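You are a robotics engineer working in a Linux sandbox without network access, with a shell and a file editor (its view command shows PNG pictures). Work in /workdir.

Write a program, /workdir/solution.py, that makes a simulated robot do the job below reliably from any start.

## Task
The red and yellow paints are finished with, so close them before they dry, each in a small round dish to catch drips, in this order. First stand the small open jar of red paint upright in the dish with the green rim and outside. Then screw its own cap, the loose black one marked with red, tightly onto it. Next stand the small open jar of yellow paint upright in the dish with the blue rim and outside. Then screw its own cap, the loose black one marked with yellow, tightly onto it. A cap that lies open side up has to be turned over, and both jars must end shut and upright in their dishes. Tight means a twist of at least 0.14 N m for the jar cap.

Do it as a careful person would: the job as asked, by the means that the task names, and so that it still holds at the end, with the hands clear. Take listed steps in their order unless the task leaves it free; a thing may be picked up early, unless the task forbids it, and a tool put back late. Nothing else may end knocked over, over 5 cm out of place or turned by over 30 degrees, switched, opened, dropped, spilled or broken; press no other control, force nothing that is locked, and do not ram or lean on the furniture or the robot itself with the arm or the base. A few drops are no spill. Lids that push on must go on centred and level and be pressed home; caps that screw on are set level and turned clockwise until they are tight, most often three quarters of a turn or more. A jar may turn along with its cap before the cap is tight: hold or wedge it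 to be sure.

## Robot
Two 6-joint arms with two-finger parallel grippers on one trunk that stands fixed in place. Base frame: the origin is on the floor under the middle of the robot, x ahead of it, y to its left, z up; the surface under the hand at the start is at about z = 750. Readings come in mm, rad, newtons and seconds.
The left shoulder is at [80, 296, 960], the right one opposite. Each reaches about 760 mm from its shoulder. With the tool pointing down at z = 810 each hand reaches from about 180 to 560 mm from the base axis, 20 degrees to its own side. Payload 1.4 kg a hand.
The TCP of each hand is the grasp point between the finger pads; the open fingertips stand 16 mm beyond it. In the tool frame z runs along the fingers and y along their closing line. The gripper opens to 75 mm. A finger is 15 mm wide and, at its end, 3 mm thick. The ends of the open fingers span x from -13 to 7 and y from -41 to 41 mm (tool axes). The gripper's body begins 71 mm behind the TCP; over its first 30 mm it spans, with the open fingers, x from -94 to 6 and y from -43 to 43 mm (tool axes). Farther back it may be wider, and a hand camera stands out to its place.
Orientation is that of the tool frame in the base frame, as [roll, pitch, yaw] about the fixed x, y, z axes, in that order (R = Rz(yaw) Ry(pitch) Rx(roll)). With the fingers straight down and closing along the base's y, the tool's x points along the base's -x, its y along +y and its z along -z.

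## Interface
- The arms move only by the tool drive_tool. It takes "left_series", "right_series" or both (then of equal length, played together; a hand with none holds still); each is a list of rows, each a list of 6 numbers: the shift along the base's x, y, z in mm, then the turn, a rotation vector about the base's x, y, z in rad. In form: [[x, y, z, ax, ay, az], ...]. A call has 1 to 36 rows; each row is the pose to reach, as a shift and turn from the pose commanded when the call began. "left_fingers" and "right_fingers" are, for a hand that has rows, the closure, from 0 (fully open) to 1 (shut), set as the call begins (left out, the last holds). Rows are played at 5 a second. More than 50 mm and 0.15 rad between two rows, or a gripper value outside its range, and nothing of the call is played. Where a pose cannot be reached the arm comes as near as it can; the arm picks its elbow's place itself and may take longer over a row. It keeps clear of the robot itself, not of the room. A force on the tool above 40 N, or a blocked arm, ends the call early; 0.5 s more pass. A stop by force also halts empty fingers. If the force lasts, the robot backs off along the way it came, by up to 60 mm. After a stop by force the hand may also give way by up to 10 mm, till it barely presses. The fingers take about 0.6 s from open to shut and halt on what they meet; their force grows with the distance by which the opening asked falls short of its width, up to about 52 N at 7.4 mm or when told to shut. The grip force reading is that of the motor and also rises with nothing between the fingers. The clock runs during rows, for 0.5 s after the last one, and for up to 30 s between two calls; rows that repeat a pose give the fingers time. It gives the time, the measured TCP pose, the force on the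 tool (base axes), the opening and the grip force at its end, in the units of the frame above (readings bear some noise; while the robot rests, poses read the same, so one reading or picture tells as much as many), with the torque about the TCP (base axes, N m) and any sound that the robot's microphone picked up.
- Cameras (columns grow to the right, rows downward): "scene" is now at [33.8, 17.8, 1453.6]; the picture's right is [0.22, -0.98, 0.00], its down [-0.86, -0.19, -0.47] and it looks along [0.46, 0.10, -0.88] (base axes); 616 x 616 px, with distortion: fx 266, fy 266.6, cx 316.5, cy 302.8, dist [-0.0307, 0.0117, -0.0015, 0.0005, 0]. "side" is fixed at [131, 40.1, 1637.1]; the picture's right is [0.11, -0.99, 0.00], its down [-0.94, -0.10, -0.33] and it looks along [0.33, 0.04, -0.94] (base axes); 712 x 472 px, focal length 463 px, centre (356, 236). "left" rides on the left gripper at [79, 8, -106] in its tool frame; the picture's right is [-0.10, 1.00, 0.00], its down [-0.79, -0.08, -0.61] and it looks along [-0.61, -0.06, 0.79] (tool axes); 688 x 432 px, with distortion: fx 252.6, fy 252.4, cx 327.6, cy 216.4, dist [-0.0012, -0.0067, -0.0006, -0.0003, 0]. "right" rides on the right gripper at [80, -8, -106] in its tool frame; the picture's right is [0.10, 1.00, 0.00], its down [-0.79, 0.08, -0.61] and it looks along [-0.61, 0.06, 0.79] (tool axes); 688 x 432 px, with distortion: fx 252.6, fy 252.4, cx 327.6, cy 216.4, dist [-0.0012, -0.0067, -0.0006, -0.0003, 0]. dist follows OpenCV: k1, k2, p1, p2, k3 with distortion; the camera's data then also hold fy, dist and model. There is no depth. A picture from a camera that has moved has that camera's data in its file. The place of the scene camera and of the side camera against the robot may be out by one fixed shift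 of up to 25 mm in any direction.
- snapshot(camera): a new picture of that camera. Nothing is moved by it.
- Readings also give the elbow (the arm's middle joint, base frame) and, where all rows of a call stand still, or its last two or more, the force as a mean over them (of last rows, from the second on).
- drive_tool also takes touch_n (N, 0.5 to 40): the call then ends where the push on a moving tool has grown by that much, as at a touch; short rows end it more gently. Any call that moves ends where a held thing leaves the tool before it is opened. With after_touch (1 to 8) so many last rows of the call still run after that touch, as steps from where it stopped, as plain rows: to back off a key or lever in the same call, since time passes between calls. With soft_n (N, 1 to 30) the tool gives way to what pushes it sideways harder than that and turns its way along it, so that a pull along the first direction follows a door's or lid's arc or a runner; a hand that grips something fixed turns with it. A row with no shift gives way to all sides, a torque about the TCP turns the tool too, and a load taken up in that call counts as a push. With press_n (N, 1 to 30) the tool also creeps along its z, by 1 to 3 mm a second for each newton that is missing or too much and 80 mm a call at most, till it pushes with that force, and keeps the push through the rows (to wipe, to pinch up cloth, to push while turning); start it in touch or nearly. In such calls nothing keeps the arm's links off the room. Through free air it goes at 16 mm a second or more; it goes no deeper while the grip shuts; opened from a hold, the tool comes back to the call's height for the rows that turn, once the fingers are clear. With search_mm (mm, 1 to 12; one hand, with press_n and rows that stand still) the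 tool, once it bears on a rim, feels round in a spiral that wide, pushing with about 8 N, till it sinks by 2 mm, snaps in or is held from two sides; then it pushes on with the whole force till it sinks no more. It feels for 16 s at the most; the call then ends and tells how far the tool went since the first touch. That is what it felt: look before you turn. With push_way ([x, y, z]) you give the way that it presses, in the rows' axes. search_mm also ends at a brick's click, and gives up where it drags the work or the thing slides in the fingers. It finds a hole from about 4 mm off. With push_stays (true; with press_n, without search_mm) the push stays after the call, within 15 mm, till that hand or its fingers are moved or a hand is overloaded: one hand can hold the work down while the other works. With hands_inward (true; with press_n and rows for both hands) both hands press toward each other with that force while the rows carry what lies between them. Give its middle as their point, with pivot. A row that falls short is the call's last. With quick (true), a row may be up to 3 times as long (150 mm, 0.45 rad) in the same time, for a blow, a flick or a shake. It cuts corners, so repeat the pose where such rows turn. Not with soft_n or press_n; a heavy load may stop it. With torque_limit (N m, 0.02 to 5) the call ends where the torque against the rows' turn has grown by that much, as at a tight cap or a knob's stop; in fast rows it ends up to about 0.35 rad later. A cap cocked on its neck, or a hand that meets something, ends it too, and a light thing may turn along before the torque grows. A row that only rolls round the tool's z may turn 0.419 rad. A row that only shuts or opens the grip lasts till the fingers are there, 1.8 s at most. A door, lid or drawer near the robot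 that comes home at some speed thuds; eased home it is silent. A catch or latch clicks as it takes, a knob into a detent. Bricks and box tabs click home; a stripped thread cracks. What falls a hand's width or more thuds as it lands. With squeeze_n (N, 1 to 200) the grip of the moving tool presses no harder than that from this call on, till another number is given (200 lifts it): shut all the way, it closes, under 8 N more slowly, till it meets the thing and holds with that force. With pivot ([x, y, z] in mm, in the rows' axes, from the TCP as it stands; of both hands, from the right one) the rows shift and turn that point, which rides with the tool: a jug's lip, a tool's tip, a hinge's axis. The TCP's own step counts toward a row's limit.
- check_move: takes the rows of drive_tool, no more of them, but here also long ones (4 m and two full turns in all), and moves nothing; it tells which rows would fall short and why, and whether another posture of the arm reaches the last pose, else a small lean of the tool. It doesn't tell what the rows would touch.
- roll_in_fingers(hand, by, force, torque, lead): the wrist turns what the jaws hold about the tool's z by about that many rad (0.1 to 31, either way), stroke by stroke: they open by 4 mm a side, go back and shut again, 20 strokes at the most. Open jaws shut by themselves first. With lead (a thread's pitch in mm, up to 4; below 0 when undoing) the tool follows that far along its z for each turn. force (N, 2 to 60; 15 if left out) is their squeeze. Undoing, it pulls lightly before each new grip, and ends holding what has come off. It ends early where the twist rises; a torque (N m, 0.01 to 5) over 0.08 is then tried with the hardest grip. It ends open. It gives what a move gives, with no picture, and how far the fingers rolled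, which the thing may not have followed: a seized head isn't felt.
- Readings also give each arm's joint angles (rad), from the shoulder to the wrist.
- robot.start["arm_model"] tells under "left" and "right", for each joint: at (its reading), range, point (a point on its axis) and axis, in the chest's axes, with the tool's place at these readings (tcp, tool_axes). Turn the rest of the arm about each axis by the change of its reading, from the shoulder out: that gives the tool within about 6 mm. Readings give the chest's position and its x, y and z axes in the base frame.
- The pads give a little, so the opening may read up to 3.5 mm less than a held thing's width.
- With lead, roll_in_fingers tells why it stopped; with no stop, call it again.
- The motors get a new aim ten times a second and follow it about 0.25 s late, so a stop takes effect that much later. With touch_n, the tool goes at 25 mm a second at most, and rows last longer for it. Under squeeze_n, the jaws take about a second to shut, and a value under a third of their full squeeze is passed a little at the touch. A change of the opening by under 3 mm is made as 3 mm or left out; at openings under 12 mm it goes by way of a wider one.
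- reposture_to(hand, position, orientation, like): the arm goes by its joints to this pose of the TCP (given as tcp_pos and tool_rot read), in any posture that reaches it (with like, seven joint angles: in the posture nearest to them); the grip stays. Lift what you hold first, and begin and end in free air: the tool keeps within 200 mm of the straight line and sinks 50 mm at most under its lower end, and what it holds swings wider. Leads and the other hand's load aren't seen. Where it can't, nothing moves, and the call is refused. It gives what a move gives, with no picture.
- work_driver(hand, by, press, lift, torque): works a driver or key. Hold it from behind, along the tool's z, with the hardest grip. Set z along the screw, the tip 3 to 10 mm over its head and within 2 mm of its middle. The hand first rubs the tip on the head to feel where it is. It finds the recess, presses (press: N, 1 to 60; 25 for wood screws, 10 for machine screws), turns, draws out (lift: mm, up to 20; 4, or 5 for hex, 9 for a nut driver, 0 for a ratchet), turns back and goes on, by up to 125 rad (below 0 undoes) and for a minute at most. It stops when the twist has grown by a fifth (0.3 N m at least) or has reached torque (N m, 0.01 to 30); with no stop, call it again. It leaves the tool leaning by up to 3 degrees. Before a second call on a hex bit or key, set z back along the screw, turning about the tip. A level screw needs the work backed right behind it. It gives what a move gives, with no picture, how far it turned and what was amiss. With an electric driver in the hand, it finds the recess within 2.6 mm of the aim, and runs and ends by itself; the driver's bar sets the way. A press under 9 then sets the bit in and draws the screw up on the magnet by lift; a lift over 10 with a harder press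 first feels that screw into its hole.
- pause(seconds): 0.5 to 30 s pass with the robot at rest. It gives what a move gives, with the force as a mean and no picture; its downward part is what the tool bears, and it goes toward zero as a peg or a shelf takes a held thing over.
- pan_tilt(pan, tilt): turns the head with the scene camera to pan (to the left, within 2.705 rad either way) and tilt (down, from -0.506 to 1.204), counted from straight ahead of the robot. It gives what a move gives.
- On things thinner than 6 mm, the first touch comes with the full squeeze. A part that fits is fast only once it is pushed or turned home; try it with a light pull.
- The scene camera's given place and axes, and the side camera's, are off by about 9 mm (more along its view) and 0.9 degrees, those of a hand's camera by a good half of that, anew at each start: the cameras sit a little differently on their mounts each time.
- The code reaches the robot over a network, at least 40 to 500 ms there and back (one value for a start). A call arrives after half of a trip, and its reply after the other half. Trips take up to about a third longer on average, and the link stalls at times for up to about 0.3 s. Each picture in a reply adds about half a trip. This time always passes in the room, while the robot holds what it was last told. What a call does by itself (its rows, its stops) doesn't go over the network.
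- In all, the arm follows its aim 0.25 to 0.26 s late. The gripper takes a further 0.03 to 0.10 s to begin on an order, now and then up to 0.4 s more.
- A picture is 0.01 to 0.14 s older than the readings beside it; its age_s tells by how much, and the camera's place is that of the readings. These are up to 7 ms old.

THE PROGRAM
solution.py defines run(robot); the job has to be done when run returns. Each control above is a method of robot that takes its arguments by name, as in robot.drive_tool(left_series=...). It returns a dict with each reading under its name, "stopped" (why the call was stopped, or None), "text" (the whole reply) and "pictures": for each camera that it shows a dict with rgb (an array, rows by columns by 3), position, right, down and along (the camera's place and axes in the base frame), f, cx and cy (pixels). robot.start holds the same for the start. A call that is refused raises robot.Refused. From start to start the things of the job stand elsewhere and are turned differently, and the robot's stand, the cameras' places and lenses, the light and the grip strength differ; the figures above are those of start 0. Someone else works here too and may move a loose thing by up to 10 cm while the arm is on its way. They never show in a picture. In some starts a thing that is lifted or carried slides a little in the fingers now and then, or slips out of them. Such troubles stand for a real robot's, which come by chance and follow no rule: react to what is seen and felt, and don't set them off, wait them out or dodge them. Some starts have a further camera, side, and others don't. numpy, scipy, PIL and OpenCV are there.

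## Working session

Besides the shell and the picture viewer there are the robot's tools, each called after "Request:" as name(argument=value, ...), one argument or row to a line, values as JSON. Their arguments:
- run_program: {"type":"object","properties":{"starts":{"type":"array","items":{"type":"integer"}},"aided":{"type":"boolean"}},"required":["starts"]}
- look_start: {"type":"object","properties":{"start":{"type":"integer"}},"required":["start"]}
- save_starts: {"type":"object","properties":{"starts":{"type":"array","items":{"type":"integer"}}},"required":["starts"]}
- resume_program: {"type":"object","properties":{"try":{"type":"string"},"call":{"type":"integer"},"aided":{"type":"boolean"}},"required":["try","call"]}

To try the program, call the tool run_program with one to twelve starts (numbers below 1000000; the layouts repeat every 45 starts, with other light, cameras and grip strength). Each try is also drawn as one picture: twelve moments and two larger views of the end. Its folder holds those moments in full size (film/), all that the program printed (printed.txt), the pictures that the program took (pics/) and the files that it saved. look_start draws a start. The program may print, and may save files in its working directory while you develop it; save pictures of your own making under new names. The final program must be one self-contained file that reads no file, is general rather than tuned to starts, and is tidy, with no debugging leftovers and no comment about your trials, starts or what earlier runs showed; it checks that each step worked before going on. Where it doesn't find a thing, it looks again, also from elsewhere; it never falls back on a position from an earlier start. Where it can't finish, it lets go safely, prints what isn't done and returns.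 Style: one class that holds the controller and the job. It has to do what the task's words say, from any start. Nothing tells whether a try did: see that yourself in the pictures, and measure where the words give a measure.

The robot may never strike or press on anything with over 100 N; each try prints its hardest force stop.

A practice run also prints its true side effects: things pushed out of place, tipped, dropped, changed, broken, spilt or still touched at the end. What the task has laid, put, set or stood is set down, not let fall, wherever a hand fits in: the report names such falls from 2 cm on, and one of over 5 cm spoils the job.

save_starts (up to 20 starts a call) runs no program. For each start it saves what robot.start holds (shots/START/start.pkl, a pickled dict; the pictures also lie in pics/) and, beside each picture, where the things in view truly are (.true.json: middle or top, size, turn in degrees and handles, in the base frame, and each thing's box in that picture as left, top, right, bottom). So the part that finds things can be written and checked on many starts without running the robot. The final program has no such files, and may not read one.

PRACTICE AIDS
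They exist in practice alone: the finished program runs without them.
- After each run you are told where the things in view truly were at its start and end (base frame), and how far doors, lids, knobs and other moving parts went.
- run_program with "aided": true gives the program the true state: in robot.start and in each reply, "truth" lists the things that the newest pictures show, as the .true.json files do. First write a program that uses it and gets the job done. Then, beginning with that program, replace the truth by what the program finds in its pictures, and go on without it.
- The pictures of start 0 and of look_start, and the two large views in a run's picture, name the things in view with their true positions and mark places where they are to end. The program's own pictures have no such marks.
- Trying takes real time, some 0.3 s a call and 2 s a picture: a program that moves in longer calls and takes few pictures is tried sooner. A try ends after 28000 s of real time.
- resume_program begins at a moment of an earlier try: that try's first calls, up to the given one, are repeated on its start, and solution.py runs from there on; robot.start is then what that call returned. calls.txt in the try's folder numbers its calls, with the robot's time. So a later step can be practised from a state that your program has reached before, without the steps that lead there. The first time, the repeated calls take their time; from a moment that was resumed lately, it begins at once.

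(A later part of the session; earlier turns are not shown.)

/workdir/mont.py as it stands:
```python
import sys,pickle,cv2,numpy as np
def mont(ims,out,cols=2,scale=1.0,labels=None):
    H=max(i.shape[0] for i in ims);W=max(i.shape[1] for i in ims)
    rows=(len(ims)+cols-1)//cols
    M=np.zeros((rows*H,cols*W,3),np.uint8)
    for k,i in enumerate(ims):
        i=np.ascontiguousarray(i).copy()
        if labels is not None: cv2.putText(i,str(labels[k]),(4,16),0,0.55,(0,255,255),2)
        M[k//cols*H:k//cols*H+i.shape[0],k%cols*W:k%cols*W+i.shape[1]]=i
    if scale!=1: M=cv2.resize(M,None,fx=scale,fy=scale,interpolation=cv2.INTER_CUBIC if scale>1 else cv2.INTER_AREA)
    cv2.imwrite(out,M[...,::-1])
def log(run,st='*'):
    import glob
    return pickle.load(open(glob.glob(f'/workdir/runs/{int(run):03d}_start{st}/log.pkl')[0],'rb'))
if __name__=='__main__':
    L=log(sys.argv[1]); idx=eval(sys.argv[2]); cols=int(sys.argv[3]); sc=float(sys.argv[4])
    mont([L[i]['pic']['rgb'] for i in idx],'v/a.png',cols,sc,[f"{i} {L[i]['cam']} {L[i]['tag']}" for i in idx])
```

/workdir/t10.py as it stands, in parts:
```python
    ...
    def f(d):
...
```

```bash
cd /workdir; cat src/d_hold.py; cat src/dev.py
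```

```text
    # ------------------------------------------------------------ picking up and setting down

    def room(self, hand, p, R, width, posts):
        """How far the hand keeps from the posts and the table, with more asked of its far parts."""
        body = self.hand_points(hand, width)
        points, far = p + body @ R.T, np.linalg.norm(body - GRIP, axis=1)
        posts = posts[np.linalg.norm(posts[:, :2] - p[:2], axis=1) < 260]
        gaps = np.minimum(clearance(points, posts), np.where(far > 45, points[:, 2] - TABLE, np.inf))
        return (gaps - 0.05 * np.maximum(far - 30, 0)).min()

    def best_heading(self, hand, kind, foot, lean, posts):
        """The merit of the best heading for holding a thing that stands there, and that heading."""
        straight, options = self.heading_to(hand, foot), []
        for aside in np.radians(np.arange(-90, 91, 5)):
            p, R = grip_pose(foot, straight + aside, lean, TIP_HEIGHT[kind])
            room = min(self.room(hand, p, R, AJAR, posts), self.room(hand, p, R, 30, posts) + 3, 8)
            options.append((room - 2 * abs(aside), straight + aside, p, R))
        best = (-np.inf, straight)
        for merit, heading, p, R in sorted(options, key=lambda option: -option[0])[:16]:
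            if merit > best[0]:
                joints, spare = self.posture(hand, p, R)
                if joints is not None and self.solve(hand, p + HOVER * UP, R, joints) is not None:
                    best = max(best, (merit - 30 * max(0.3 - spare, 0), heading))
        return best

    def plan_grip(self, name, hands, leans, goal=None):
        """The hand, heading and lean for taking a thing and, if there is a goal, for bringing it there."""
        plans = []
        for hand in hands:
            for lean in np.radians(leans):
                merit, heading = self.best_heading(hand, name[0], self.things[name], lean, self.posts(name))
                if goal and np.isfinite(merit):
                    foot = self.things[goal] + DISH_FLOOR * UP
                    merit = min(merit, self.best_heading(hand, name[0], foot, lean, self.posts(name, goal))[0])
                plans.append((merit - 3 * lean, hand, heading, lean))
        merit, *plan = max(plans)
        if merit < -12:
            raise Setback(f"no hand can get at the {name[1]} {name[0]}")
        return plan

    def clear_way(self, hand):
        """Park the other arm."""
        for other in SIDE:
            if other != hand and np.linalg.norm(self.pose(other)[0] - np.array(PARK[:3]) * [1, SIDE[other], 1]) > 30:
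                self.go_to(other, PARK)

    def refind(self, view, name, reach=12):
        """Bring a thing's place up to date from a near view."""
        foot = self.find_near(view, *name, self.things[name], reach)
        if foot is None:
            raise Setback(f"the {name[1]} {name[0]} is not where it was")
        self.things[name] = foot
        return foot

    def pick(self, name, hand, heading, lean):
        """Take a thing from where it stands and lift it a little."""
        arm, tip = self.arms[hand], TIP_HEIGHT[name[0]]
        self.clear_way(hand)
        p, R = grip_pose(self.things[name], heading, lean, tip)
        self.travel(hand, p + HOVER * UP, R)
        self.grip(hand, AJAR)
        for rise in (SIZES[name[0]][1] - tip + 14, 0):
            foot = self.refind(self.look(hand), name)
            p, R = grip_pose(foot, heading, lean, tip)
            self.move(hand, p + rise * UP, R, speed=12, within=2.0)
        width = self.grip(hand, 0)
        if not 26 < width < 34.5:
            raise Setback(f"the fingers shut to {width} mm on the {name[1]} {name[0]}")
        p, R = self.pose(hand)
        arm.load = SimpleNamespace(name=name, foot=(foot - p) @ R, axis=UP @ R, lean=lean, width=width)
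        del self.things[name]

    def check_hold(self, hand):
        arm = self.arms[hand]
        if arm.width < arm.load.width - 6:
            name, arm.load = arm.load.name, None
            raise Setback(f"the {name[1]} {name[0]} slipped out of the fingers")

    def load_foot(self, hand):
        p, R = self.pose(hand)
        return p + R @ self.arms[hand].load.foot

    def bring(self, hand, foot, R=None, **how):
        """Move straight so that the held thing's foot comes to this place."""
        R = self.pose(hand)[1] if R is None else R
        self.move(hand, foot - R @ self.arms[hand].load.foot, R, **how)
        self.check_hold(hand)

    def lower(self, hand, foot, R):
        """Lower the held thing onto this place till it is borne; returns the height of its foot."""
        self.bring(hand, foot + 6 * UP, R, speed=8, within=1.5)
        for depth in np.arange(0.5, 16, 2.5):
            self.follow(hand, self.line(hand, foot - depth * UP - R @ self.arms[hand].load.foot, R, 4), learn=False)
            height = self.load_foot(hand)[2]
            if height > foot[2] - depth + 2:
                return height
        raise Setback("nothing bears the held thing where it was to stand")

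    def let_go(self, hand):
        """Open the fingers where the held thing stands, and rise."""
        arm = self.arms[hand]
        self.send(hand, [arm.joints] * 2)
        self.grip(hand, AJAR)
        arm.load = None
        p, R = self.pose(hand)
        self.move(hand, p + HOVER * UP, R, speed=15)

    def stand_in_dish(self, jar, dish):
        hand, heading, lean = self.plan_grip(jar, SIDE, (0, 15, 25, 35, 40, 45, 50), dish)
        self.pick(jar, hand, heading, lean)
        clear = (JAR_H + 14) * UP
        self.bring(hand, self.load_foot(hand) + clear, speed=10)
        self.look(hand)
        floor = self.things[dish] + DISH_FLOOR * UP
        R = tool_turn(self.best_heading(hand, "jar", floor, lean, self.posts(dish))[1], lean)
        self.bring(hand, self.things[dish] + clear, R, speed=18)
        floor = self.refind(self.look(hand), dish) + DISH_FLOOR * UP
        height = self.lower(hand, floor, R)
        self.say("floor", height - TABLE)
        self.things[jar] = self.load_foot(hand)
        self.let_go(hand)
        self.refind(self.look(hand), jar)

    # ------------------------------------------------------------ turning a cap over

    def handover_poses(self, giver, lean):
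        """Where the cap is handed over, the way its open side faces there, and both tools' axes."""
        side = SIDE[giver]
        facing = unit(np.array([0.25, 0.95 * side, -0.17]))
        across = -unit(np.cross(facing, UP))
        give = np.c_[np.cross(across, -facing), across, -facing] @ turn([0, -lean, 0])
        take = np.c_[side * across, np.cross(facing, side * across), facing]
        return np.array([440.0, 30.0 * side, TABLE + 100]), facing, give, take

    def free_spot(self, hand, near):
        """A bare place on the table close to the given one, where this hand can work upright."""
        feet = table_grid(10.0, (290, 480), (-200, 201)).reshape(-1, 3)
        merit = 4 * np.minimum(clearance(feet, self.posts()), 60) - 0.2 * np.linalg.norm(feet - near, axis=1)
        for foot in feet[np.argsort(-merit)]:
            if all(np.linalg.norm((foot - self.arms[h].points[0])[:2]) < 470 for h in SIDE):
                return foot

    def turn_over(self, cap):
        giver, heading, lean = self.plan_grip(cap, SIDE, (30, 35, 40, 45))
        taker = "left" if giver == "right" else "right"
        self.pick(cap, giver, heading, lean)
        self.bring(giver, self.load_foot(giver) + 60 * UP, speed=15)
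        self.look(giver)
        place, facing, give, take = self.handover_poses(giver, lean)
        self.travel(giver, place - give @ self.arms[giver].load.foot, give, "give")
        self.bring(giver, place, give, within=2.0)
        self.look(giver)
        self.grip(taker, AJAR + 6)
        self.travel(taker, place - 70 * facing, take, "take")
        for gap in (45, 25, 6):
            self.move(taker, self.load_foot(giver) - gap * facing, take, speed=10, within=2.0)
            self.look(taker)
            self.say("cap at", self.load_foot(giver), self.pose(taker)[0])
        width = self.grip(taker, 0)
        self.look(taker)
        p, R = self.pose(taker)
        self.arms[taker].load = SimpleNamespace(name=cap, foot=(self.load_foot(giver) + CAP_H * facing - p) @ R,
                                                axis=-facing @ R, lean=0.0, width=width)
        self.grip(giver, AJAR + 6)
        self.arms[giver].load = None
        p, R = self.pose(giver)
        self.move(giver, p - 60 * R[:, 2], R, speed=15)
        self.look(taker)
        self.clear_way(taker)
        spot = self.free_spot(taker, place)
        R = tool_turn(self.best_heading(taker, "cap", spot, 0.0, self.posts())[1])
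        self.travel(taker, spot + 70 * UP, R)
        self.look(taker)
        self.lower(taker, spot, R)
        self.things[cap] = self.load_foot(taker) * [1, 1, 0] + TABLE * UP
        self.let_go(taker)
        self.refind(self.look(taker), cap)


import pickle, time, traceback
np.set_printoptions(precision=2, suppress=True, linewidth=190)
class Dev(PaintCloser):
    def __init__(self, robot):
        self.logf=open('dev.txt','w'); self.views=[]; self.trk=[]; self.tag=''
        if 'BLOB' in globals():
            import base64,zlib
            vars(self).update(pickle.loads(zlib.decompress(base64.b64decode(BLOB))));self.robot=robot;self.reading=dict(robot.start);self.reading.setdefault('time',0)
            for a in self.arms.values(): vars(a).setdefault('strain',np.zeros(6))
        else: super().__init__(robot)
    def truth(self,near=None):
        T=self.last.get('truth') or [];out=[]
        for t in T:
            s=str(t)
            m=t['centre']
            if near is None or m is None or np.linalg.norm(np.array(m)[:2]-near[:2])<40: out.append('%s %s y%d t%d'%(t['name'][-4:],[int(x) for x in m],t['yaw'],t['tilt']))
        self.say('   TRUTH',' | '.join(out))
    def rel(self,hand,near):
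        T=self.robot.snapshot(camera=hand).get('truth') or [];o={}
        for t in T:
            if np.linalg.norm(np.array(t['centre'])[:2]-near[:2])<35: o[t['name'][-3:]]=t
        if 'jar' in o and 'cap' in o:
            self.say('   TRUTH REL %d'%((o['cap']['yaw']-o['jar']['yaw']+180)%360-180),' '.join('%s %s y%d t%d'%(k,','.join(str(int(x)) for x in t['centre']),t['yaw'],t['tilt']) for k,t in sorted(o.items())))
    def say(self,*a):
        print('%6.1f'%self.reading['time'],*a,file=self.logf,flush=True)
    def take(self,camera):
        rb=self.robot
        class W:
            def snapshot(s,camera):
                self.last=rb.snapshot(camera=camera);return self.last
        self.robot=W()
        try: v=super().take(camera)
        finally: self.robot=rb
        pass; self.views.append(v); v.tag=self.tag; v.time=self.reading['time']; v.prior=(v.p,v.R)
        if camera in SIDE: v.mount=self.arms[camera].mount; v.width=self.arms[camera].width
        return v
    def look(self,hand):
        v=super().look(hand)
        self.say('  look',len(self.views)-1,hand,'spots',len(v.rays),v.agree,'d',(v.p+130*v.R[:,2])-(v.prior[0]+130*v.prior[1][:,2]),np.degrees(turn_between(v.R,v.prior[1])))
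        return v
    def send(self,hand,aims,**o):
        try: super().send(hand,aims,**o)
        finally:
            r=self.reading;a=self.arms[hand]
            self.trk.append(dict(t=r['time'],hand=hand,tag=self.tag,aim=a.aim.copy(),q=a.joints.copy(),pose=self.pose(hand),F=r[hand+'_contact_force'],T=r[hand+'_ft_torque'],w=a.width,gf=r[hand+'_gripper_force'],J=self.chain(hand,a.joints)[2]))
            extra=[l for l in r['text'].split('\n') if not l.startswith(('time','left','right','chest','head'))]
            if extra: self.say('  TEXT',extra)
    def dump(self):
        out=[]
        for v in self.views:
            d=dict(vars(v)); d['rgb']=cv2.imencode('.png',np.round(v.rgb).astype(np.uint8))[1]; d['maps']=None; d['free']=np.packbits(v.free>0.5); out.append(d)
        pickle.dump(dict(views=out,trk=self.trk,state={k:v for k,v in vars(self).items() if k not in('robot','logf','views','trk','reading','last')}),open('dump.pkl','wb'))
def devrun(robot,f):
    d=Dev(robot)
    try: f(d)
    except Exception: d.say(traceback.format_exc()); print(traceback.format_exc()[-600:])
    finally: d.dump()
def wrapcall(n):
    def g(self,*a,**k):
        t=time.process_time();old=self.tag;self.tag=n
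        try:
            r=getattr(PaintCloser,n)(self,*a,**k)
            self.say(n,[x for x in a if isinstance(x,(str,tuple,float,np.ndarray)) and np.size(x)<9],'->',r,'cpu %.1f'%(time.process_time()-t))
            return r
        finally: self.tag=old
    setattr(Dev,n,g)
for n in('plan_grip','refind','pick','lower','let_go','grip'): wrapcall(n)
```

```bash
cd /workdir; cat t9.py; echo ------; cat t10.py; echo -----; cat vd.py cr.py lg.sh blob.py py; ls runs; cat t4.py; cat t5.py
```

```text
def run(robot):
    def f(d):
        cap,jar=('cap','red'),('jar','red');h='left';A=d.arms[h]
        foot=d.things[jar];rad=d.heading_to(h,foot)
        def st(tag):
            r=d.reading;p,R=d.pose(h)
            d.say(tag,d.load_foot(h)-foot,'hd %.1f'%np.degrees(wrap(np.arctan2(-R[1,0],-R[0,0])-rad)),'tilt',np.degrees((R@UP)[:2]),'F',r[h+'_contact_force'],'T',r[h+'_ft_torque'],'lag',((A.aim-A.strain-A.joints)*1000).round(),A.width);d.rel(h,foot)
        def path(c,a,b,speed=25):
            q=A.joints;path=[]
            for s in d.eased(abs(b-a)*300/speed):
                R=tool_turn(rad+a+s*(b-a));q=d.solve(h,c-R@A.load.foot,R,q);path.append(q)
            return path
        def arc(c,a,b,speed=25,**k): d.follow(h,path(c,a,b,speed),**k)
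        def regrip(a,b,z=None):
            c=d.load_foot(h)
            if z: c[2]=z
            d.follow(h,[A.joints]*2,learn=False);d.grip(h,AJAR)
            arc(c,a,b);d.move(h,c-tool_turn(rad+b)@A.load.foot,tool_turn(rad+b),within=1);d.grip(h,0)
            return d.load_foot(h)
        c=regrip(-1.5,1.3,758+29.5);arc(c,1.3,-1.4,push=5,learn=False);st('long')
        c=regrip(-1.4,0.5,758+29.5);arc(c,0.5,-0.3,push=3,learn=False);st('snug');hd=-0.3
        for F in(12,20,28,34):
            c=regrip(hd,0.3,758+29.5);st('shut')
            d.follow(h,[A.joints]*2,push=F,learn=False);st('press %d'%F)
            arc(c,0.3,-0.3,speed=10,push=F,learn=False);st('turn %d'%F)
            d.follow(h,[A.joints]*2,learn=False)
        d.let_go(h)
    devrun(robot,f)
------
def run(robot):
    def f(d):
        cap,jar=('cap','red'),('jar','red');h='left';A=d.arms[h]
        foot=d.things[jar];rad=d.heading_to(h,foot)
        def st(tag):
            r=d.reading;p,R=d.pose(h)
            d.say(tag,d.load_foot(h)-foot,'hd %.1f'%np.degrees(wrap(np.arctan2(-R[1,0],-R[0,0])-rad)),'tilt',np.degrees((R@UP)[:2]),'F',r[h+'_contact_force'],'T',r[h+'_ft_torque'],'lag',((A.aim-A.strain-A.joints)*1000).round(),A.width);d.rel(h,foot)
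        def path(c,a,b,speed=25):
            q=A.joints;path=[]
            for s in d.eased(abs(b-a)*300/speed):
                R=tool_turn(rad+a+s*(b-a));q=d.solve(h,c-R@A.load.foot,R,q);path.append(q)
            return path
        def arc(c,a,b,speed=25,**k): d.follow(h,path(c,a,b,speed),**k)
        def regrip(a,b,z=None):
            c=d.load_foot(h)
            if z: c[2]=z
            d.follow(h,[A.joints]*2,learn=False);d.grip(h,AJAR)
            arc(c,a,b);d.move(h,c-tool_turn(rad+b)@A.load.foot,tool_turn(rad+b),within=1);d.grip(h,0)
            return d.load_foot(h)
        c=regrip(-1.5,1.3,758+29.5);arc(c,1.3,-1.4,push=5,learn=False);st('long')
        c=regrip(-1.4,0.5,758+29.5);arc(c,0.5,-0.3,push=3,learn=False);st('snug');hd=-0.3
        for F,sp,lim in((20,38,None),(20,25,0.15),(20,25,0.1),(20,25,0.05),(36,25,0.2),(36,25,0.15),(36,38,0.3)):
            c=regrip(hd,0.3,758+30)
            d.follow(h,[A.joints]*2,push=F,learn=False)
            P=path(c,0.3,-0.3,sp);snd=d.send
            if lim: d.send=lambda hand,aims:snd(hand,aims,torque_limit=lim)
            try: d.follow(h,P,push=F,learn=False)
            except Setback as e: pass
            d.send=snd
            st('turn %d %d %s'%(F,sp,lim))
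            p,R=d.pose(h);hd=wrap(np.arctan2(-R[1,0],-R[0,0])-rad)
            d.follow(h,[A.joints]*2,learn=False)
        del d.send
        d.let_go(h)
    devrun(robot,f)
-----
import sys,os,pickle,glob,time
sys.path.insert(0,'/workdir')
_c=os.getcwd();os.chdir('/tmp')
from solution import *
os.chdir(_c)
from mont import mont
from kin import load
def dump(run,st='*'):
    D=pickle.load(open(glob.glob(f'/workdir/runs/{int(run):03d}_start{st}/dump.pkl')[0],'rb'))
    V=[]
    for d in D['views']:
        v=SimpleNamespace(**d);v.rgb=cv2.imdecode(v.rgb,1).astype(np.float32);v.free=np.unpackbits(v.free)[:v.rgb.shape[0]*v.rgb.shape[1]].reshape(v.rgb.shape[:2]).astype(np.float32);V.append(v)
    c=PaintCloser.__new__(PaintCloser);vars(c).update(D['state']);c.V=V;c.trk=D['trk']
    return c
def u8(a): return np.clip(a,0,255).astype(np.uint8)
def orthoview(v,xs=(150,850),ys=(-480,480),step=1.0,z=TABLE):
    g=table_grid(step,xs,ys)+(z-TABLE)*UP
    return u8(sample(v.rgb,project(v,g)))[::-1,::-1].copy()
def crop(v,pt,half=60,scale=3,marks=()):
    c=project(v,np.array(pt,float)) if len(pt)==3 else np.array(pt,float)
    M=np.float32([[scale,0,-(c[0]-half)*scale],[0,scale,-(c[1]-half)*scale]])
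    im=cv2.warpAffine(u8(v.rgb),M,(int(2*half*scale),)*2,flags=cv2.INTER_CUBIC)
    for P,col in marks:
        for q in project(v,P): cv2.circle(im,tuple(np.round((M@np.r_[q,1])*16).astype(int).tolist()),12,col,-1,cv2.LINE_AA,4)
    return im[::-1,::-1] if v.camera in SIDE else im
if __name__=='__main__':
    c=dump(sys.argv[1],sys.argv[2]);idx=list(eval(sys.argv[3]));cols=int(sys.argv[4]);sc=float(sys.argv[5])
    mont([u8(c.V[i].rgb)[::-1,::-1] if c.V[i].camera in SIDE else u8(c.V[i].rgb) for i in idx],'/workdir/v/a.png',cols,sc,[f"{i} {c.V[i].camera} {c.V[i].tag}" for i in idx])
from vd import *
c=dump(sys.argv[1],sys.argv[2]);idx=list(eval(sys.argv[3]));pt=np.array(eval(sys.argv[4]),float);half=int(sys.argv[5]);cols=int(sys.argv[6])
sc=(1800//cols)/(2*half) if len(sys.argv)<8 else float(sys.argv[7])
mont([crop(c.V[i],pt,half,sc) for i in idx],'/workdir/v/a.png',cols,1,[f"{i} {c.V[i].camera}" for i in idx])
#!/bin/bash
cut -c1-260 runs/$1/dev.txt | grep -v "^ *File\|^  *[~a-z]\| grip " | sed -E 's/^ *[0-9.]+ +TRUTH(.*)/    > \1/' | tr -s ' ' | awk '/^ >/{printf "%s",$0;next}{printf "\n%s",$0}'; echo
import sys,pickle,glob,base64,zlib
D=pickle.load(open(glob.glob(f'/workdir/runs/{int(sys.argv[1]):03d}_*{sys.argv[2]}*/dump.pkl')[0],'rb'))
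open('/workdir/blob_.py','w').write('BLOB=%r\n'%base64.b64encode(zlib.compress(pickle.dumps(D['state']))))
#!/bin/bash
cd /workdir; PYTHONPATH=/workdir:$PYTHONPATH python3 "$@"
002_start1
003_start0
004_start10
005_start0
005_start10
006_start0
007_start0
008_start0
008_start10
009_start0
009_start10
010_start0
011_start0
011_start10
012_start0
013_start0
014_start0
016_start0
017_start0
018_start0
019_start0
020_start0
def run(robot):
    def f(d):
        cap,jar=('cap','red'),('jar','red');h='left';A=d.arms[h]
        d.things[jar][2]=TABLE+DISH_FLOOR
        d.pick(cap,*d.plan_grip(cap,[h],(0,)))
        d.bring(h,d.load_foot(h)+70*UP,speed=15)
        rad=d.heading_to(h,d.things[jar])
        for hd in(0,1.3):
            R=tool_turn(rad+hd)
            d.bring(h,d.things[jar]+(JAR_H+45)*UP,R,within=1.5)
            foot=d.refind(d.look(h),jar)
        def st(tag):
            r=d.reading;p,R=d.pose(h)
            d.say(tag,'foot',d.load_foot(h)-foot,'head %.1f'%np.degrees(wrap(np.arctan2(-R[1,0],-R[0,0])-rad)),'tilt',np.degrees((R@A.load.axis)[:2]),'F',r[h+'_contact_force'],'T',r[h+'_ft_torque'],'lag',((A.aim-A.strain-A.joints)*1000).round(),A.width)
        def tr(): d.take(h);d.truth(foot)
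        d.bring(h,foot+(JAR_H+3)*UP,R,speed=8,within=0.8);st('above');tr()
        d.follow(h,d.line(h,foot+(JAR_H-2)*UP-R@A.load.foot,R,3),learn=False);st('down');tr()
        for rr in(0.8,1.6,2.4,3.2):
            if d.load_foot(h)[2]<foot[2]+JAR_H-2.5: break
            q=A.joints;path=[]
            for o in ring(rr,JAR_H-1,0,360,17):
                q=d.solve(h,foot+o-R@A.load.foot,R,q);path.append(q)
            d.follow(h,path,push=4,learn=False);st('ring %.1f'%rr);tr()
        for k in range(2):
            d.follow(h,d.line(h,d.load_foot(h)-2*UP-R@A.load.foot,R,3),push=6,learn=False);st('press');tr()
        c=d.load_foot(h)
        for hd in np.arange(0.9,-1.6,-0.4):
            R=tool_turn(rad+hd);z=d.load_foot(h)[2]
            d.follow(h,d.line(h,np.r_[c[:2],z]-R@A.load.foot,R,20),push=8,learn=False);st('turn');tr()
    devrun(robot,f)
def run(robot):
    def f(d):
        cap,jar=('cap','red'),('jar','red');h='left';A=d.arms[h]
        foot=d.things[jar];rad=d.heading_to(h,foot)
        def st(tag):
            r=d.reading;p,R=d.pose(h)
            d.say(tag,'foot',d.load_foot(h)-foot,'head %.1f'%np.degrees(wrap(np.arctan2(-R[1,0],-R[0,0])-rad)),'tilt',np.degrees((R@A.load.axis)[:2]),'F',r[h+'_contact_force'],'T',r[h+'_ft_torque'],'lag',((A.aim-A.strain-A.joints)*1000).round(),A.width)
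        def tr(): d.take(h);d.truth(foot)
        def arc(c,a,b,speed=25,**k):
            q=A.joints;path=[]
            for s in d.eased(abs(b-a)*300/speed):
                R=tool_turn(rad+a+s*(b-a));q=d.solve(h,c-R@A.load.foot,R,q);path.append(q)
            d.follow(h,path,**k)
        hd=-1.5
        for F in(15,25,32):
            c=d.load_foot(h)
            d.follow(h,[A.joints]*2,learn=False);d.grip(h,AJAR)
            arc(c,hd,0);arc(c,0,1.3);d.move(h,c-tool_turn(rad+1.3)@A.load.foot,tool_turn(rad+1.3),within=1);st('back');d.grip(h,0);st('shut');tr()
            c=d.load_foot(h);hd=1.3
            for k in range(4):
                arc(c,hd,hd-0.7,push=F,learn=False);hd-=0.7;st('turn %d'%F);tr()
        d.follow(h,[A.joints]*2,learn=False);d.let_go(h);d.go_to(h,PARK)
    devrun(robot,f)
```

View /workdir/start0/pics/000_scene.png

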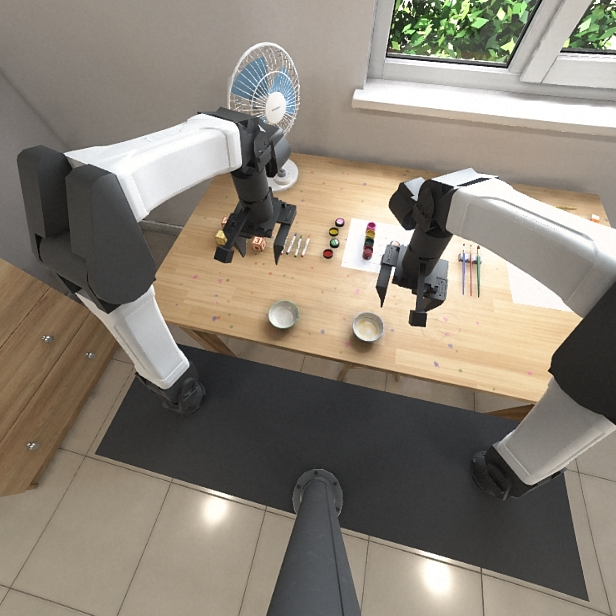

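```bash
cd /workdir; ./lg.sh 019_start0 | cut -c1-250; ./py vd.py 19 0 "range(0,6)" 3 0.9
```

```text
 294.8 long [-7.93 2.17 27.66] hd -79.8 tilt [-0.28 -0.1 ] F [2.0, -0.8, 2.3] T [0.0, 0.03, 0.06] lag [ 2. -14. 2. -0. 10. -9.] 30.7 > REL 55 cap 314,184,792 y-25 t0 ish 322,179,765 y91 t0 jar 314,184,776 y-80 t0
 312.6 snug [-8.27 2.43 29.16] hd -16.7 tilt [-0.01 -0.16] F [3.6, -1.8, 1.0] T [0.07, -0.01, 0.03] lag [ 5. -13. 2. 3. -0. -8.] 31.3 > REL 37 cap 314,184,791 y-71 t0 ish 322,179,765 y91 t0 jar 314,184,776 y-108 t0
 322.1 shut [-8.68 2.58 29.88] hd 17.6 tilt [-0.03 -0.06] F [2.5, -0.9, 0.3] T [0.08, 0.03, 0.0] lag [ -3. -10. 3. -2. -2. 2.] 31.3 > REL 37 cap 314,184,791 y-71 t0 ish 322,179,765 y91 t0 jar 314,184,776 y-108 t0
 323.5 press 12 [-8.7 3.44 29.32] hd 17.6 tilt [0.1 0.1] F [2.8, -1.9, 10.5] T [0.05, -0.16, -0.05] lag [-2. -9. -1. 2. -6. 2.] 31.3 > REL 37 cap 314,184,791 y-71 t0 ish 322,179,765 y91 t0 jar 314,184,776 y-108 t0
 328.9 turn 12 [-9.89 3.72 29.3 ] hd -16.4 tilt [-0.21 -0.23] F [2.3, 0.5, 10.0] T [0.06, -0.15, 0.06] lag [ 7. -9. -2. 1. 1. -9.] 31.3 > REL 27 cap 313,185,791 y-104 t0 ish 322,179,765 y91 t0 jar 313,185,776 y-131 t0
 339.4 shut [-10.29 3.58 29.92] hd 17.6 tilt [0.1 0.1] F [2.0, -0.7, 0.1] T [-0.03, 0.02, -0.03] lag [-5. -8. 1. 2. 1. -3.] 30.7 > REL 26 cap 312,185,792 y-105 t0 ish 322,179,765 y91 t0 jar 312,185,776 y-131 t0
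 340.8 press 20 [-9.92 5.18 28.85] hd 17.6 tilt [0.17 0.33] F [0.4, -1.7, 17.5] T [0.06, -0.23, -0.04] lag [ -2. -10. -1. 6. -4. -0.] 30.7 > REL 26 cap 312,185,791 y-105 t0 ish 322,179,765 y91 t0 jar 312,185,776 y-131 t0
 346.2 turn 20 [-11.01 4.44 28.77] hd -16.1 tilt [-0.27 0.02] F [1.9, 0.3, 18.0] T [0.0, -0.32, 0.08] lag [ 6. -15. 4. -2. -2. -16.] 30.7 > REL 19 cap 312,186,791 y-139 t0 ish 322,179,765 y90 t0 jar 312,186,776 y-158 t0
 358.5 shut [-9.76 5.06 30. ] hd 17.5 tilt [ 0.05 -0.26] F [1.6, -1.0, 0.4] T [0.03, 0.03, 0.01] lag [ -0. -11. -4. 4. 0. 3.] 31.0 > REL 19 cap 311,186,791 y-139 t0 ish 322,179,765 y90 t0 jar 311,186,776 y-158 t0
 360.1 press 28 [-10.29 7.04 28.72] hd 17.6 tilt [0.09 0.14] F [2.3, -0.2, 25.2] T [0.02, -0.37, 0.0] lag [ 1. -11. -10. 8. -7. 3.] 31.0 > REL 19 cap 311,186,791 y-139 t0 ish 322,179,765 y90 t0 jar 311,186,776 y-158 t0
 365.5 turn 28 [-12.92 6.15 27.95] hd -16.0 tilt [-0.75 -0.1 ] F [2.9, -1.3, 25.0] T [0.04, -0.42, 0.03] lag [ 6. -17. -0. -2. 4. -17.] 31.0 > REL 12 cap 311,187,791 y-172 t0 ish 322,179,765 y89 t0 jar 311,187,776 y176 t0
 376.0 shut [-10.43 5.49 29.91] hd 17.6 tilt [ 0.11 -0.27] F [2.1, -1.4, 0.5] T [0.04, 0.05, -0.07] lag [-2. -7. 0. 2. 0. -1.] 31.3 > REL 12 cap 311,186,791 y-173 t0 ish 320,180,765 y89 t0 jar 311,186,776 y175 t0
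 377.6 press 34 [-14.41 8.06 25.26] hd 17.5 tilt [-0.63 0.48] F [-0.7, -0.6, 28.8] T [0.0, -0.52, -0.07] lag [ -4. -20. -8. 5. -7. -0.] 31.3 > REL 12 cap 311,186,791 y-173 t0 ish 320,180,765 y89 t0 jar 311,186,776 y175 t0
 383.0 turn 34 [-15.86 7.87 26.01] hd -15.6 tilt [-1.27 0.14] F [2.9, 0.3, 29.3] T [-0.02, -0.51, 0.06] lag [ 8. -22. -3. -3. 4. -22.] 31.3 > REL 6 cap 310,188,791 y154 t0 ish 320,179,765 y88 t0 jar 310,188,776 y148 t0
 389.6 let_go ['left'] -> None cpu 0.0Traceback (most recent call last):
  File "/workdir/vd.py", line 28, in <module>
    mont([u8(c.V[i].rgb)[::-1,::-1] if c.V[i].camera in SIDE else u8(c.V[i].rgb) for i in idx],'/workdir/v/a.png',cols,sc,[f"{i} {c.V[i].camera} {c.V[i].tag}" for i in idx])
                                       ~~~^^^
IndexError: list index out of range
```

View /workdir/v/a.png

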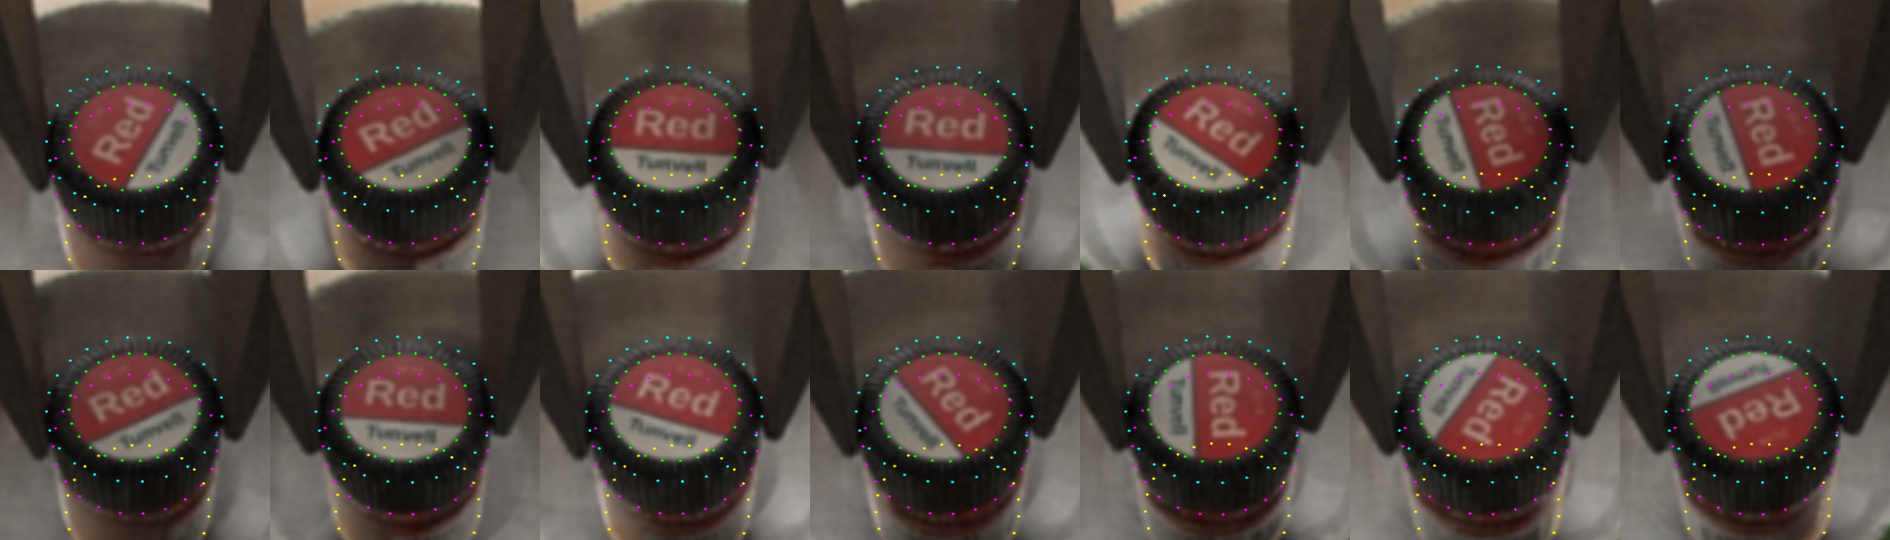

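```bash
cd /workdir; ls runs/019_start0/pics | head -50; cat mont.py; cat kin.py | head -30
```

```text
165_left.json
165_left.png
175_left.json
175_left.png
185_left.json
185_left.png
192_left.json
192_left.png
194_left.json
194_left.png
196_left.json
196_left.png
204_left.json
204_left.png
206_left.json
206_left.png
208_left.json
208_left.png
218_left.json
218_left.png
220_left.json
220_left.png
222_left.json
222_left.png
229_left.json
229_left.png
232_left.json
232_left.png
234_left.json
234_left.png
import sys,pickle,cv2,numpy as np
def mont(ims,out,cols=2,scale=1.0,labels=None):
    H=max(i.shape[0] for i in ims);W=max(i.shape[1] for i in ims)
    rows=(len(ims)+cols-1)//cols
    M=np.zeros((rows*H,cols*W,3),np.uint8)
    for k,i in enumerate(ims):
        i=np.ascontiguousarray(i).copy()
        if labels is not None: cv2.putText(i,str(labels[k]),(4,16),0,0.55,(0,255,255),2)
        M[k//cols*H:k//cols*H+i.shape[0],k%cols*W:k%cols*W+i.shape[1]]=i
    if scale!=1: M=cv2.resize(M,None,fx=scale,fy=scale,interpolation=cv2.INTER_CUBIC if scale>1 else cv2.INTER_AREA)
    cv2.imwrite(out,M[...,::-1])
def log(run,st='*'):
    import glob
    return pickle.load(open(glob.glob(f'/workdir/runs/{int(run):03d}_start{st}/log.pkl')[0],'rb'))
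if __name__=='__main__':
    L=log(sys.argv[1]); idx=eval(sys.argv[2]); cols=int(sys.argv[3]); sc=float(sys.argv[4])
    mont([L[i]['pic']['rgb'] for i in idx],'v/a.png',cols,sc,[f"{i} {L[i]['cam']} {L[i]['tag']}" for i in idx])
import numpy as np, pickle
from scipy.spatial.transform import Rotation as Rot
def rv(v): return Rot.from_rotvec(v).as_matrix()
def tool(az, tilt, roll=0.0):
    """fingers lean by tilt (deg) toward azimuth az (deg); camera on the side away from az at roll 0"""
    R0=np.diag([-1.,1,-1])
    return rv([0,0,np.radians(az)])@rv([0,-np.radians(tilt),0])@R0@rv([0,0,np.radians(roll)])
class Arm:
    def __init__(s,start,h):
        m=start['arm_model'][h]; idx=[0,1,3,4,5,6]; s.idx=idx
        c=np.array(start['chest position'])
        s.q0=np.array(m['at'])[idx]; s.rng=np.array(m['range'])[idx]
        s.pt=np.array(m['point'])[idx]+c; s.ax=np.array(m['axis'])[idx]; s.ax/=np.linalg.norm(s.ax,axis=1)[:,None]
        s.p0=np.array(m['tcp'])+c; s.R0=Rot.from_matrix(np.array(m['tool_axes']).T).as_matrix()
    def fk(s,q,full=False):
        R=np.eye(3);t=np.zeros(3);P=[];A=[]
        for i in range(6):
            P.append(R@s.pt[i]+t);A.append(R@s.ax[i])
            a=s.ax[i];th=q[i]-s.q0[i];K=np.array([[0,-a[2],a[1]],[a[2],0,-a[0]],[-a[1],a[0],0]])
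            Ri=np.eye(3)+np.sin(th)*K+(1-np.cos(th))*K@K
            t=t+R@(s.pt[i]-Ri@s.pt[i]);R=R@Ri
        p=R@s.p0+t;Rt=R@s.R0
        P=np.array(P);A=np.array(A)
        J=np.vstack([np.cross(A,p-P).T,A.T])
        return (p,Rt,J,P,A) if full else (p,Rt)
    def ik(s,p,R,q=None,n=60,lim=True):
        q=s.q0.copy() if q is None else np.array(q,float)
        W=np.array([1,1,1,200,200,200.])
        for _ in range(n):
            pp,RR,J,_,_=s.fk(q,True)
```

```bash
cd /workdir; python3 -c "
from mont import *
import glob
fs=sorted(glob.glob('runs/019_start0/pics/*.png'))
ims=[cv2.imread(f)[::-1,::-1,::-1][0:240,230:470] for f in fs]
mont(ims,'v/a.png',5,1.6,[f[-12:-4] for f in fs])"
```

```text
(no output)
```

View /workdir/v/a.png

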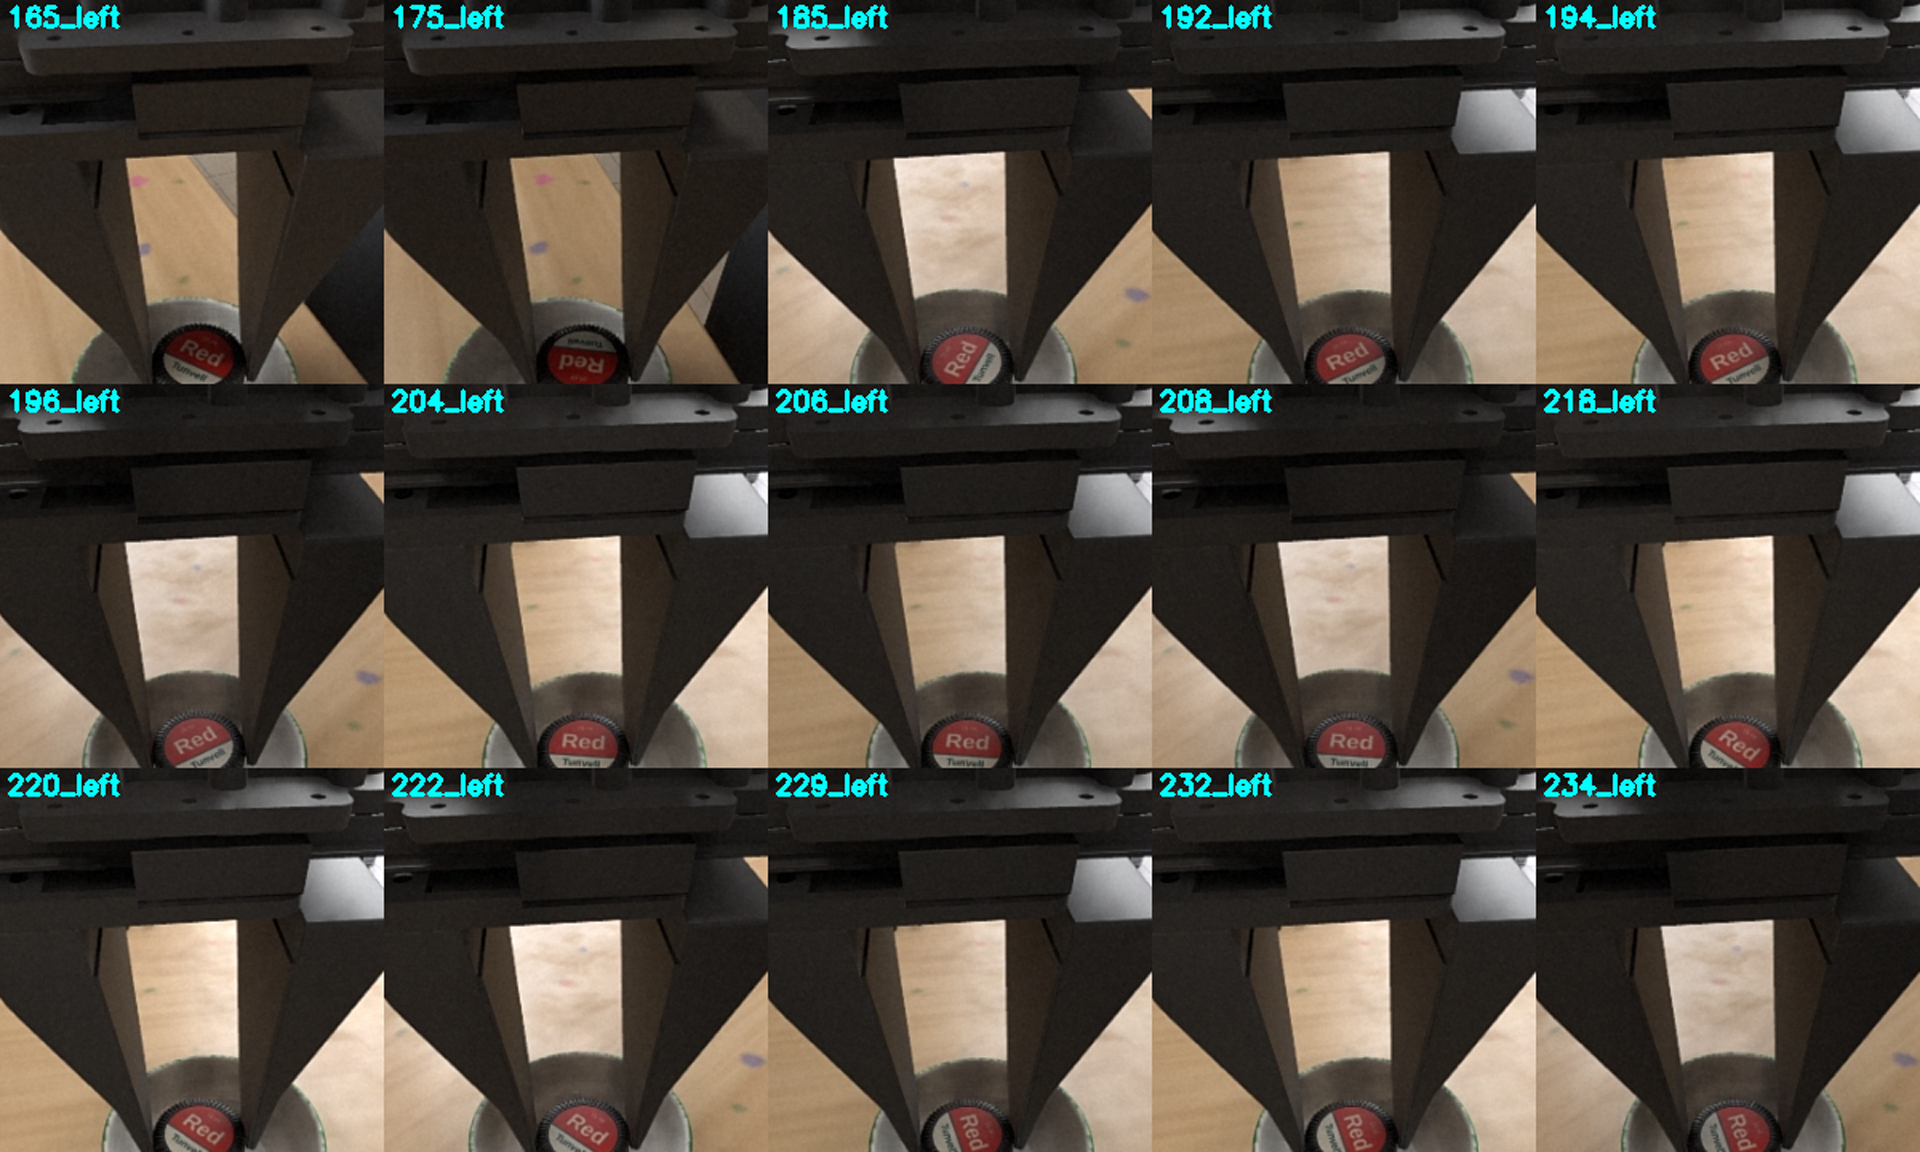

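```bash
cd /workdir; python3 -c "
from mont import *
import glob
fs=sorted(glob.glob('runs/019_start0/pics/*.png'))
ims=[np.clip(cv2.imread(f)[::-1,::-1,::-1][195:315,295:415]*1.5,0,255).astype(np.uint8) for f in fs]
mont(ims,'v/a.png',5,3.0,[f[-12:-9] for f in fs])"
```

```text
(no output)
```

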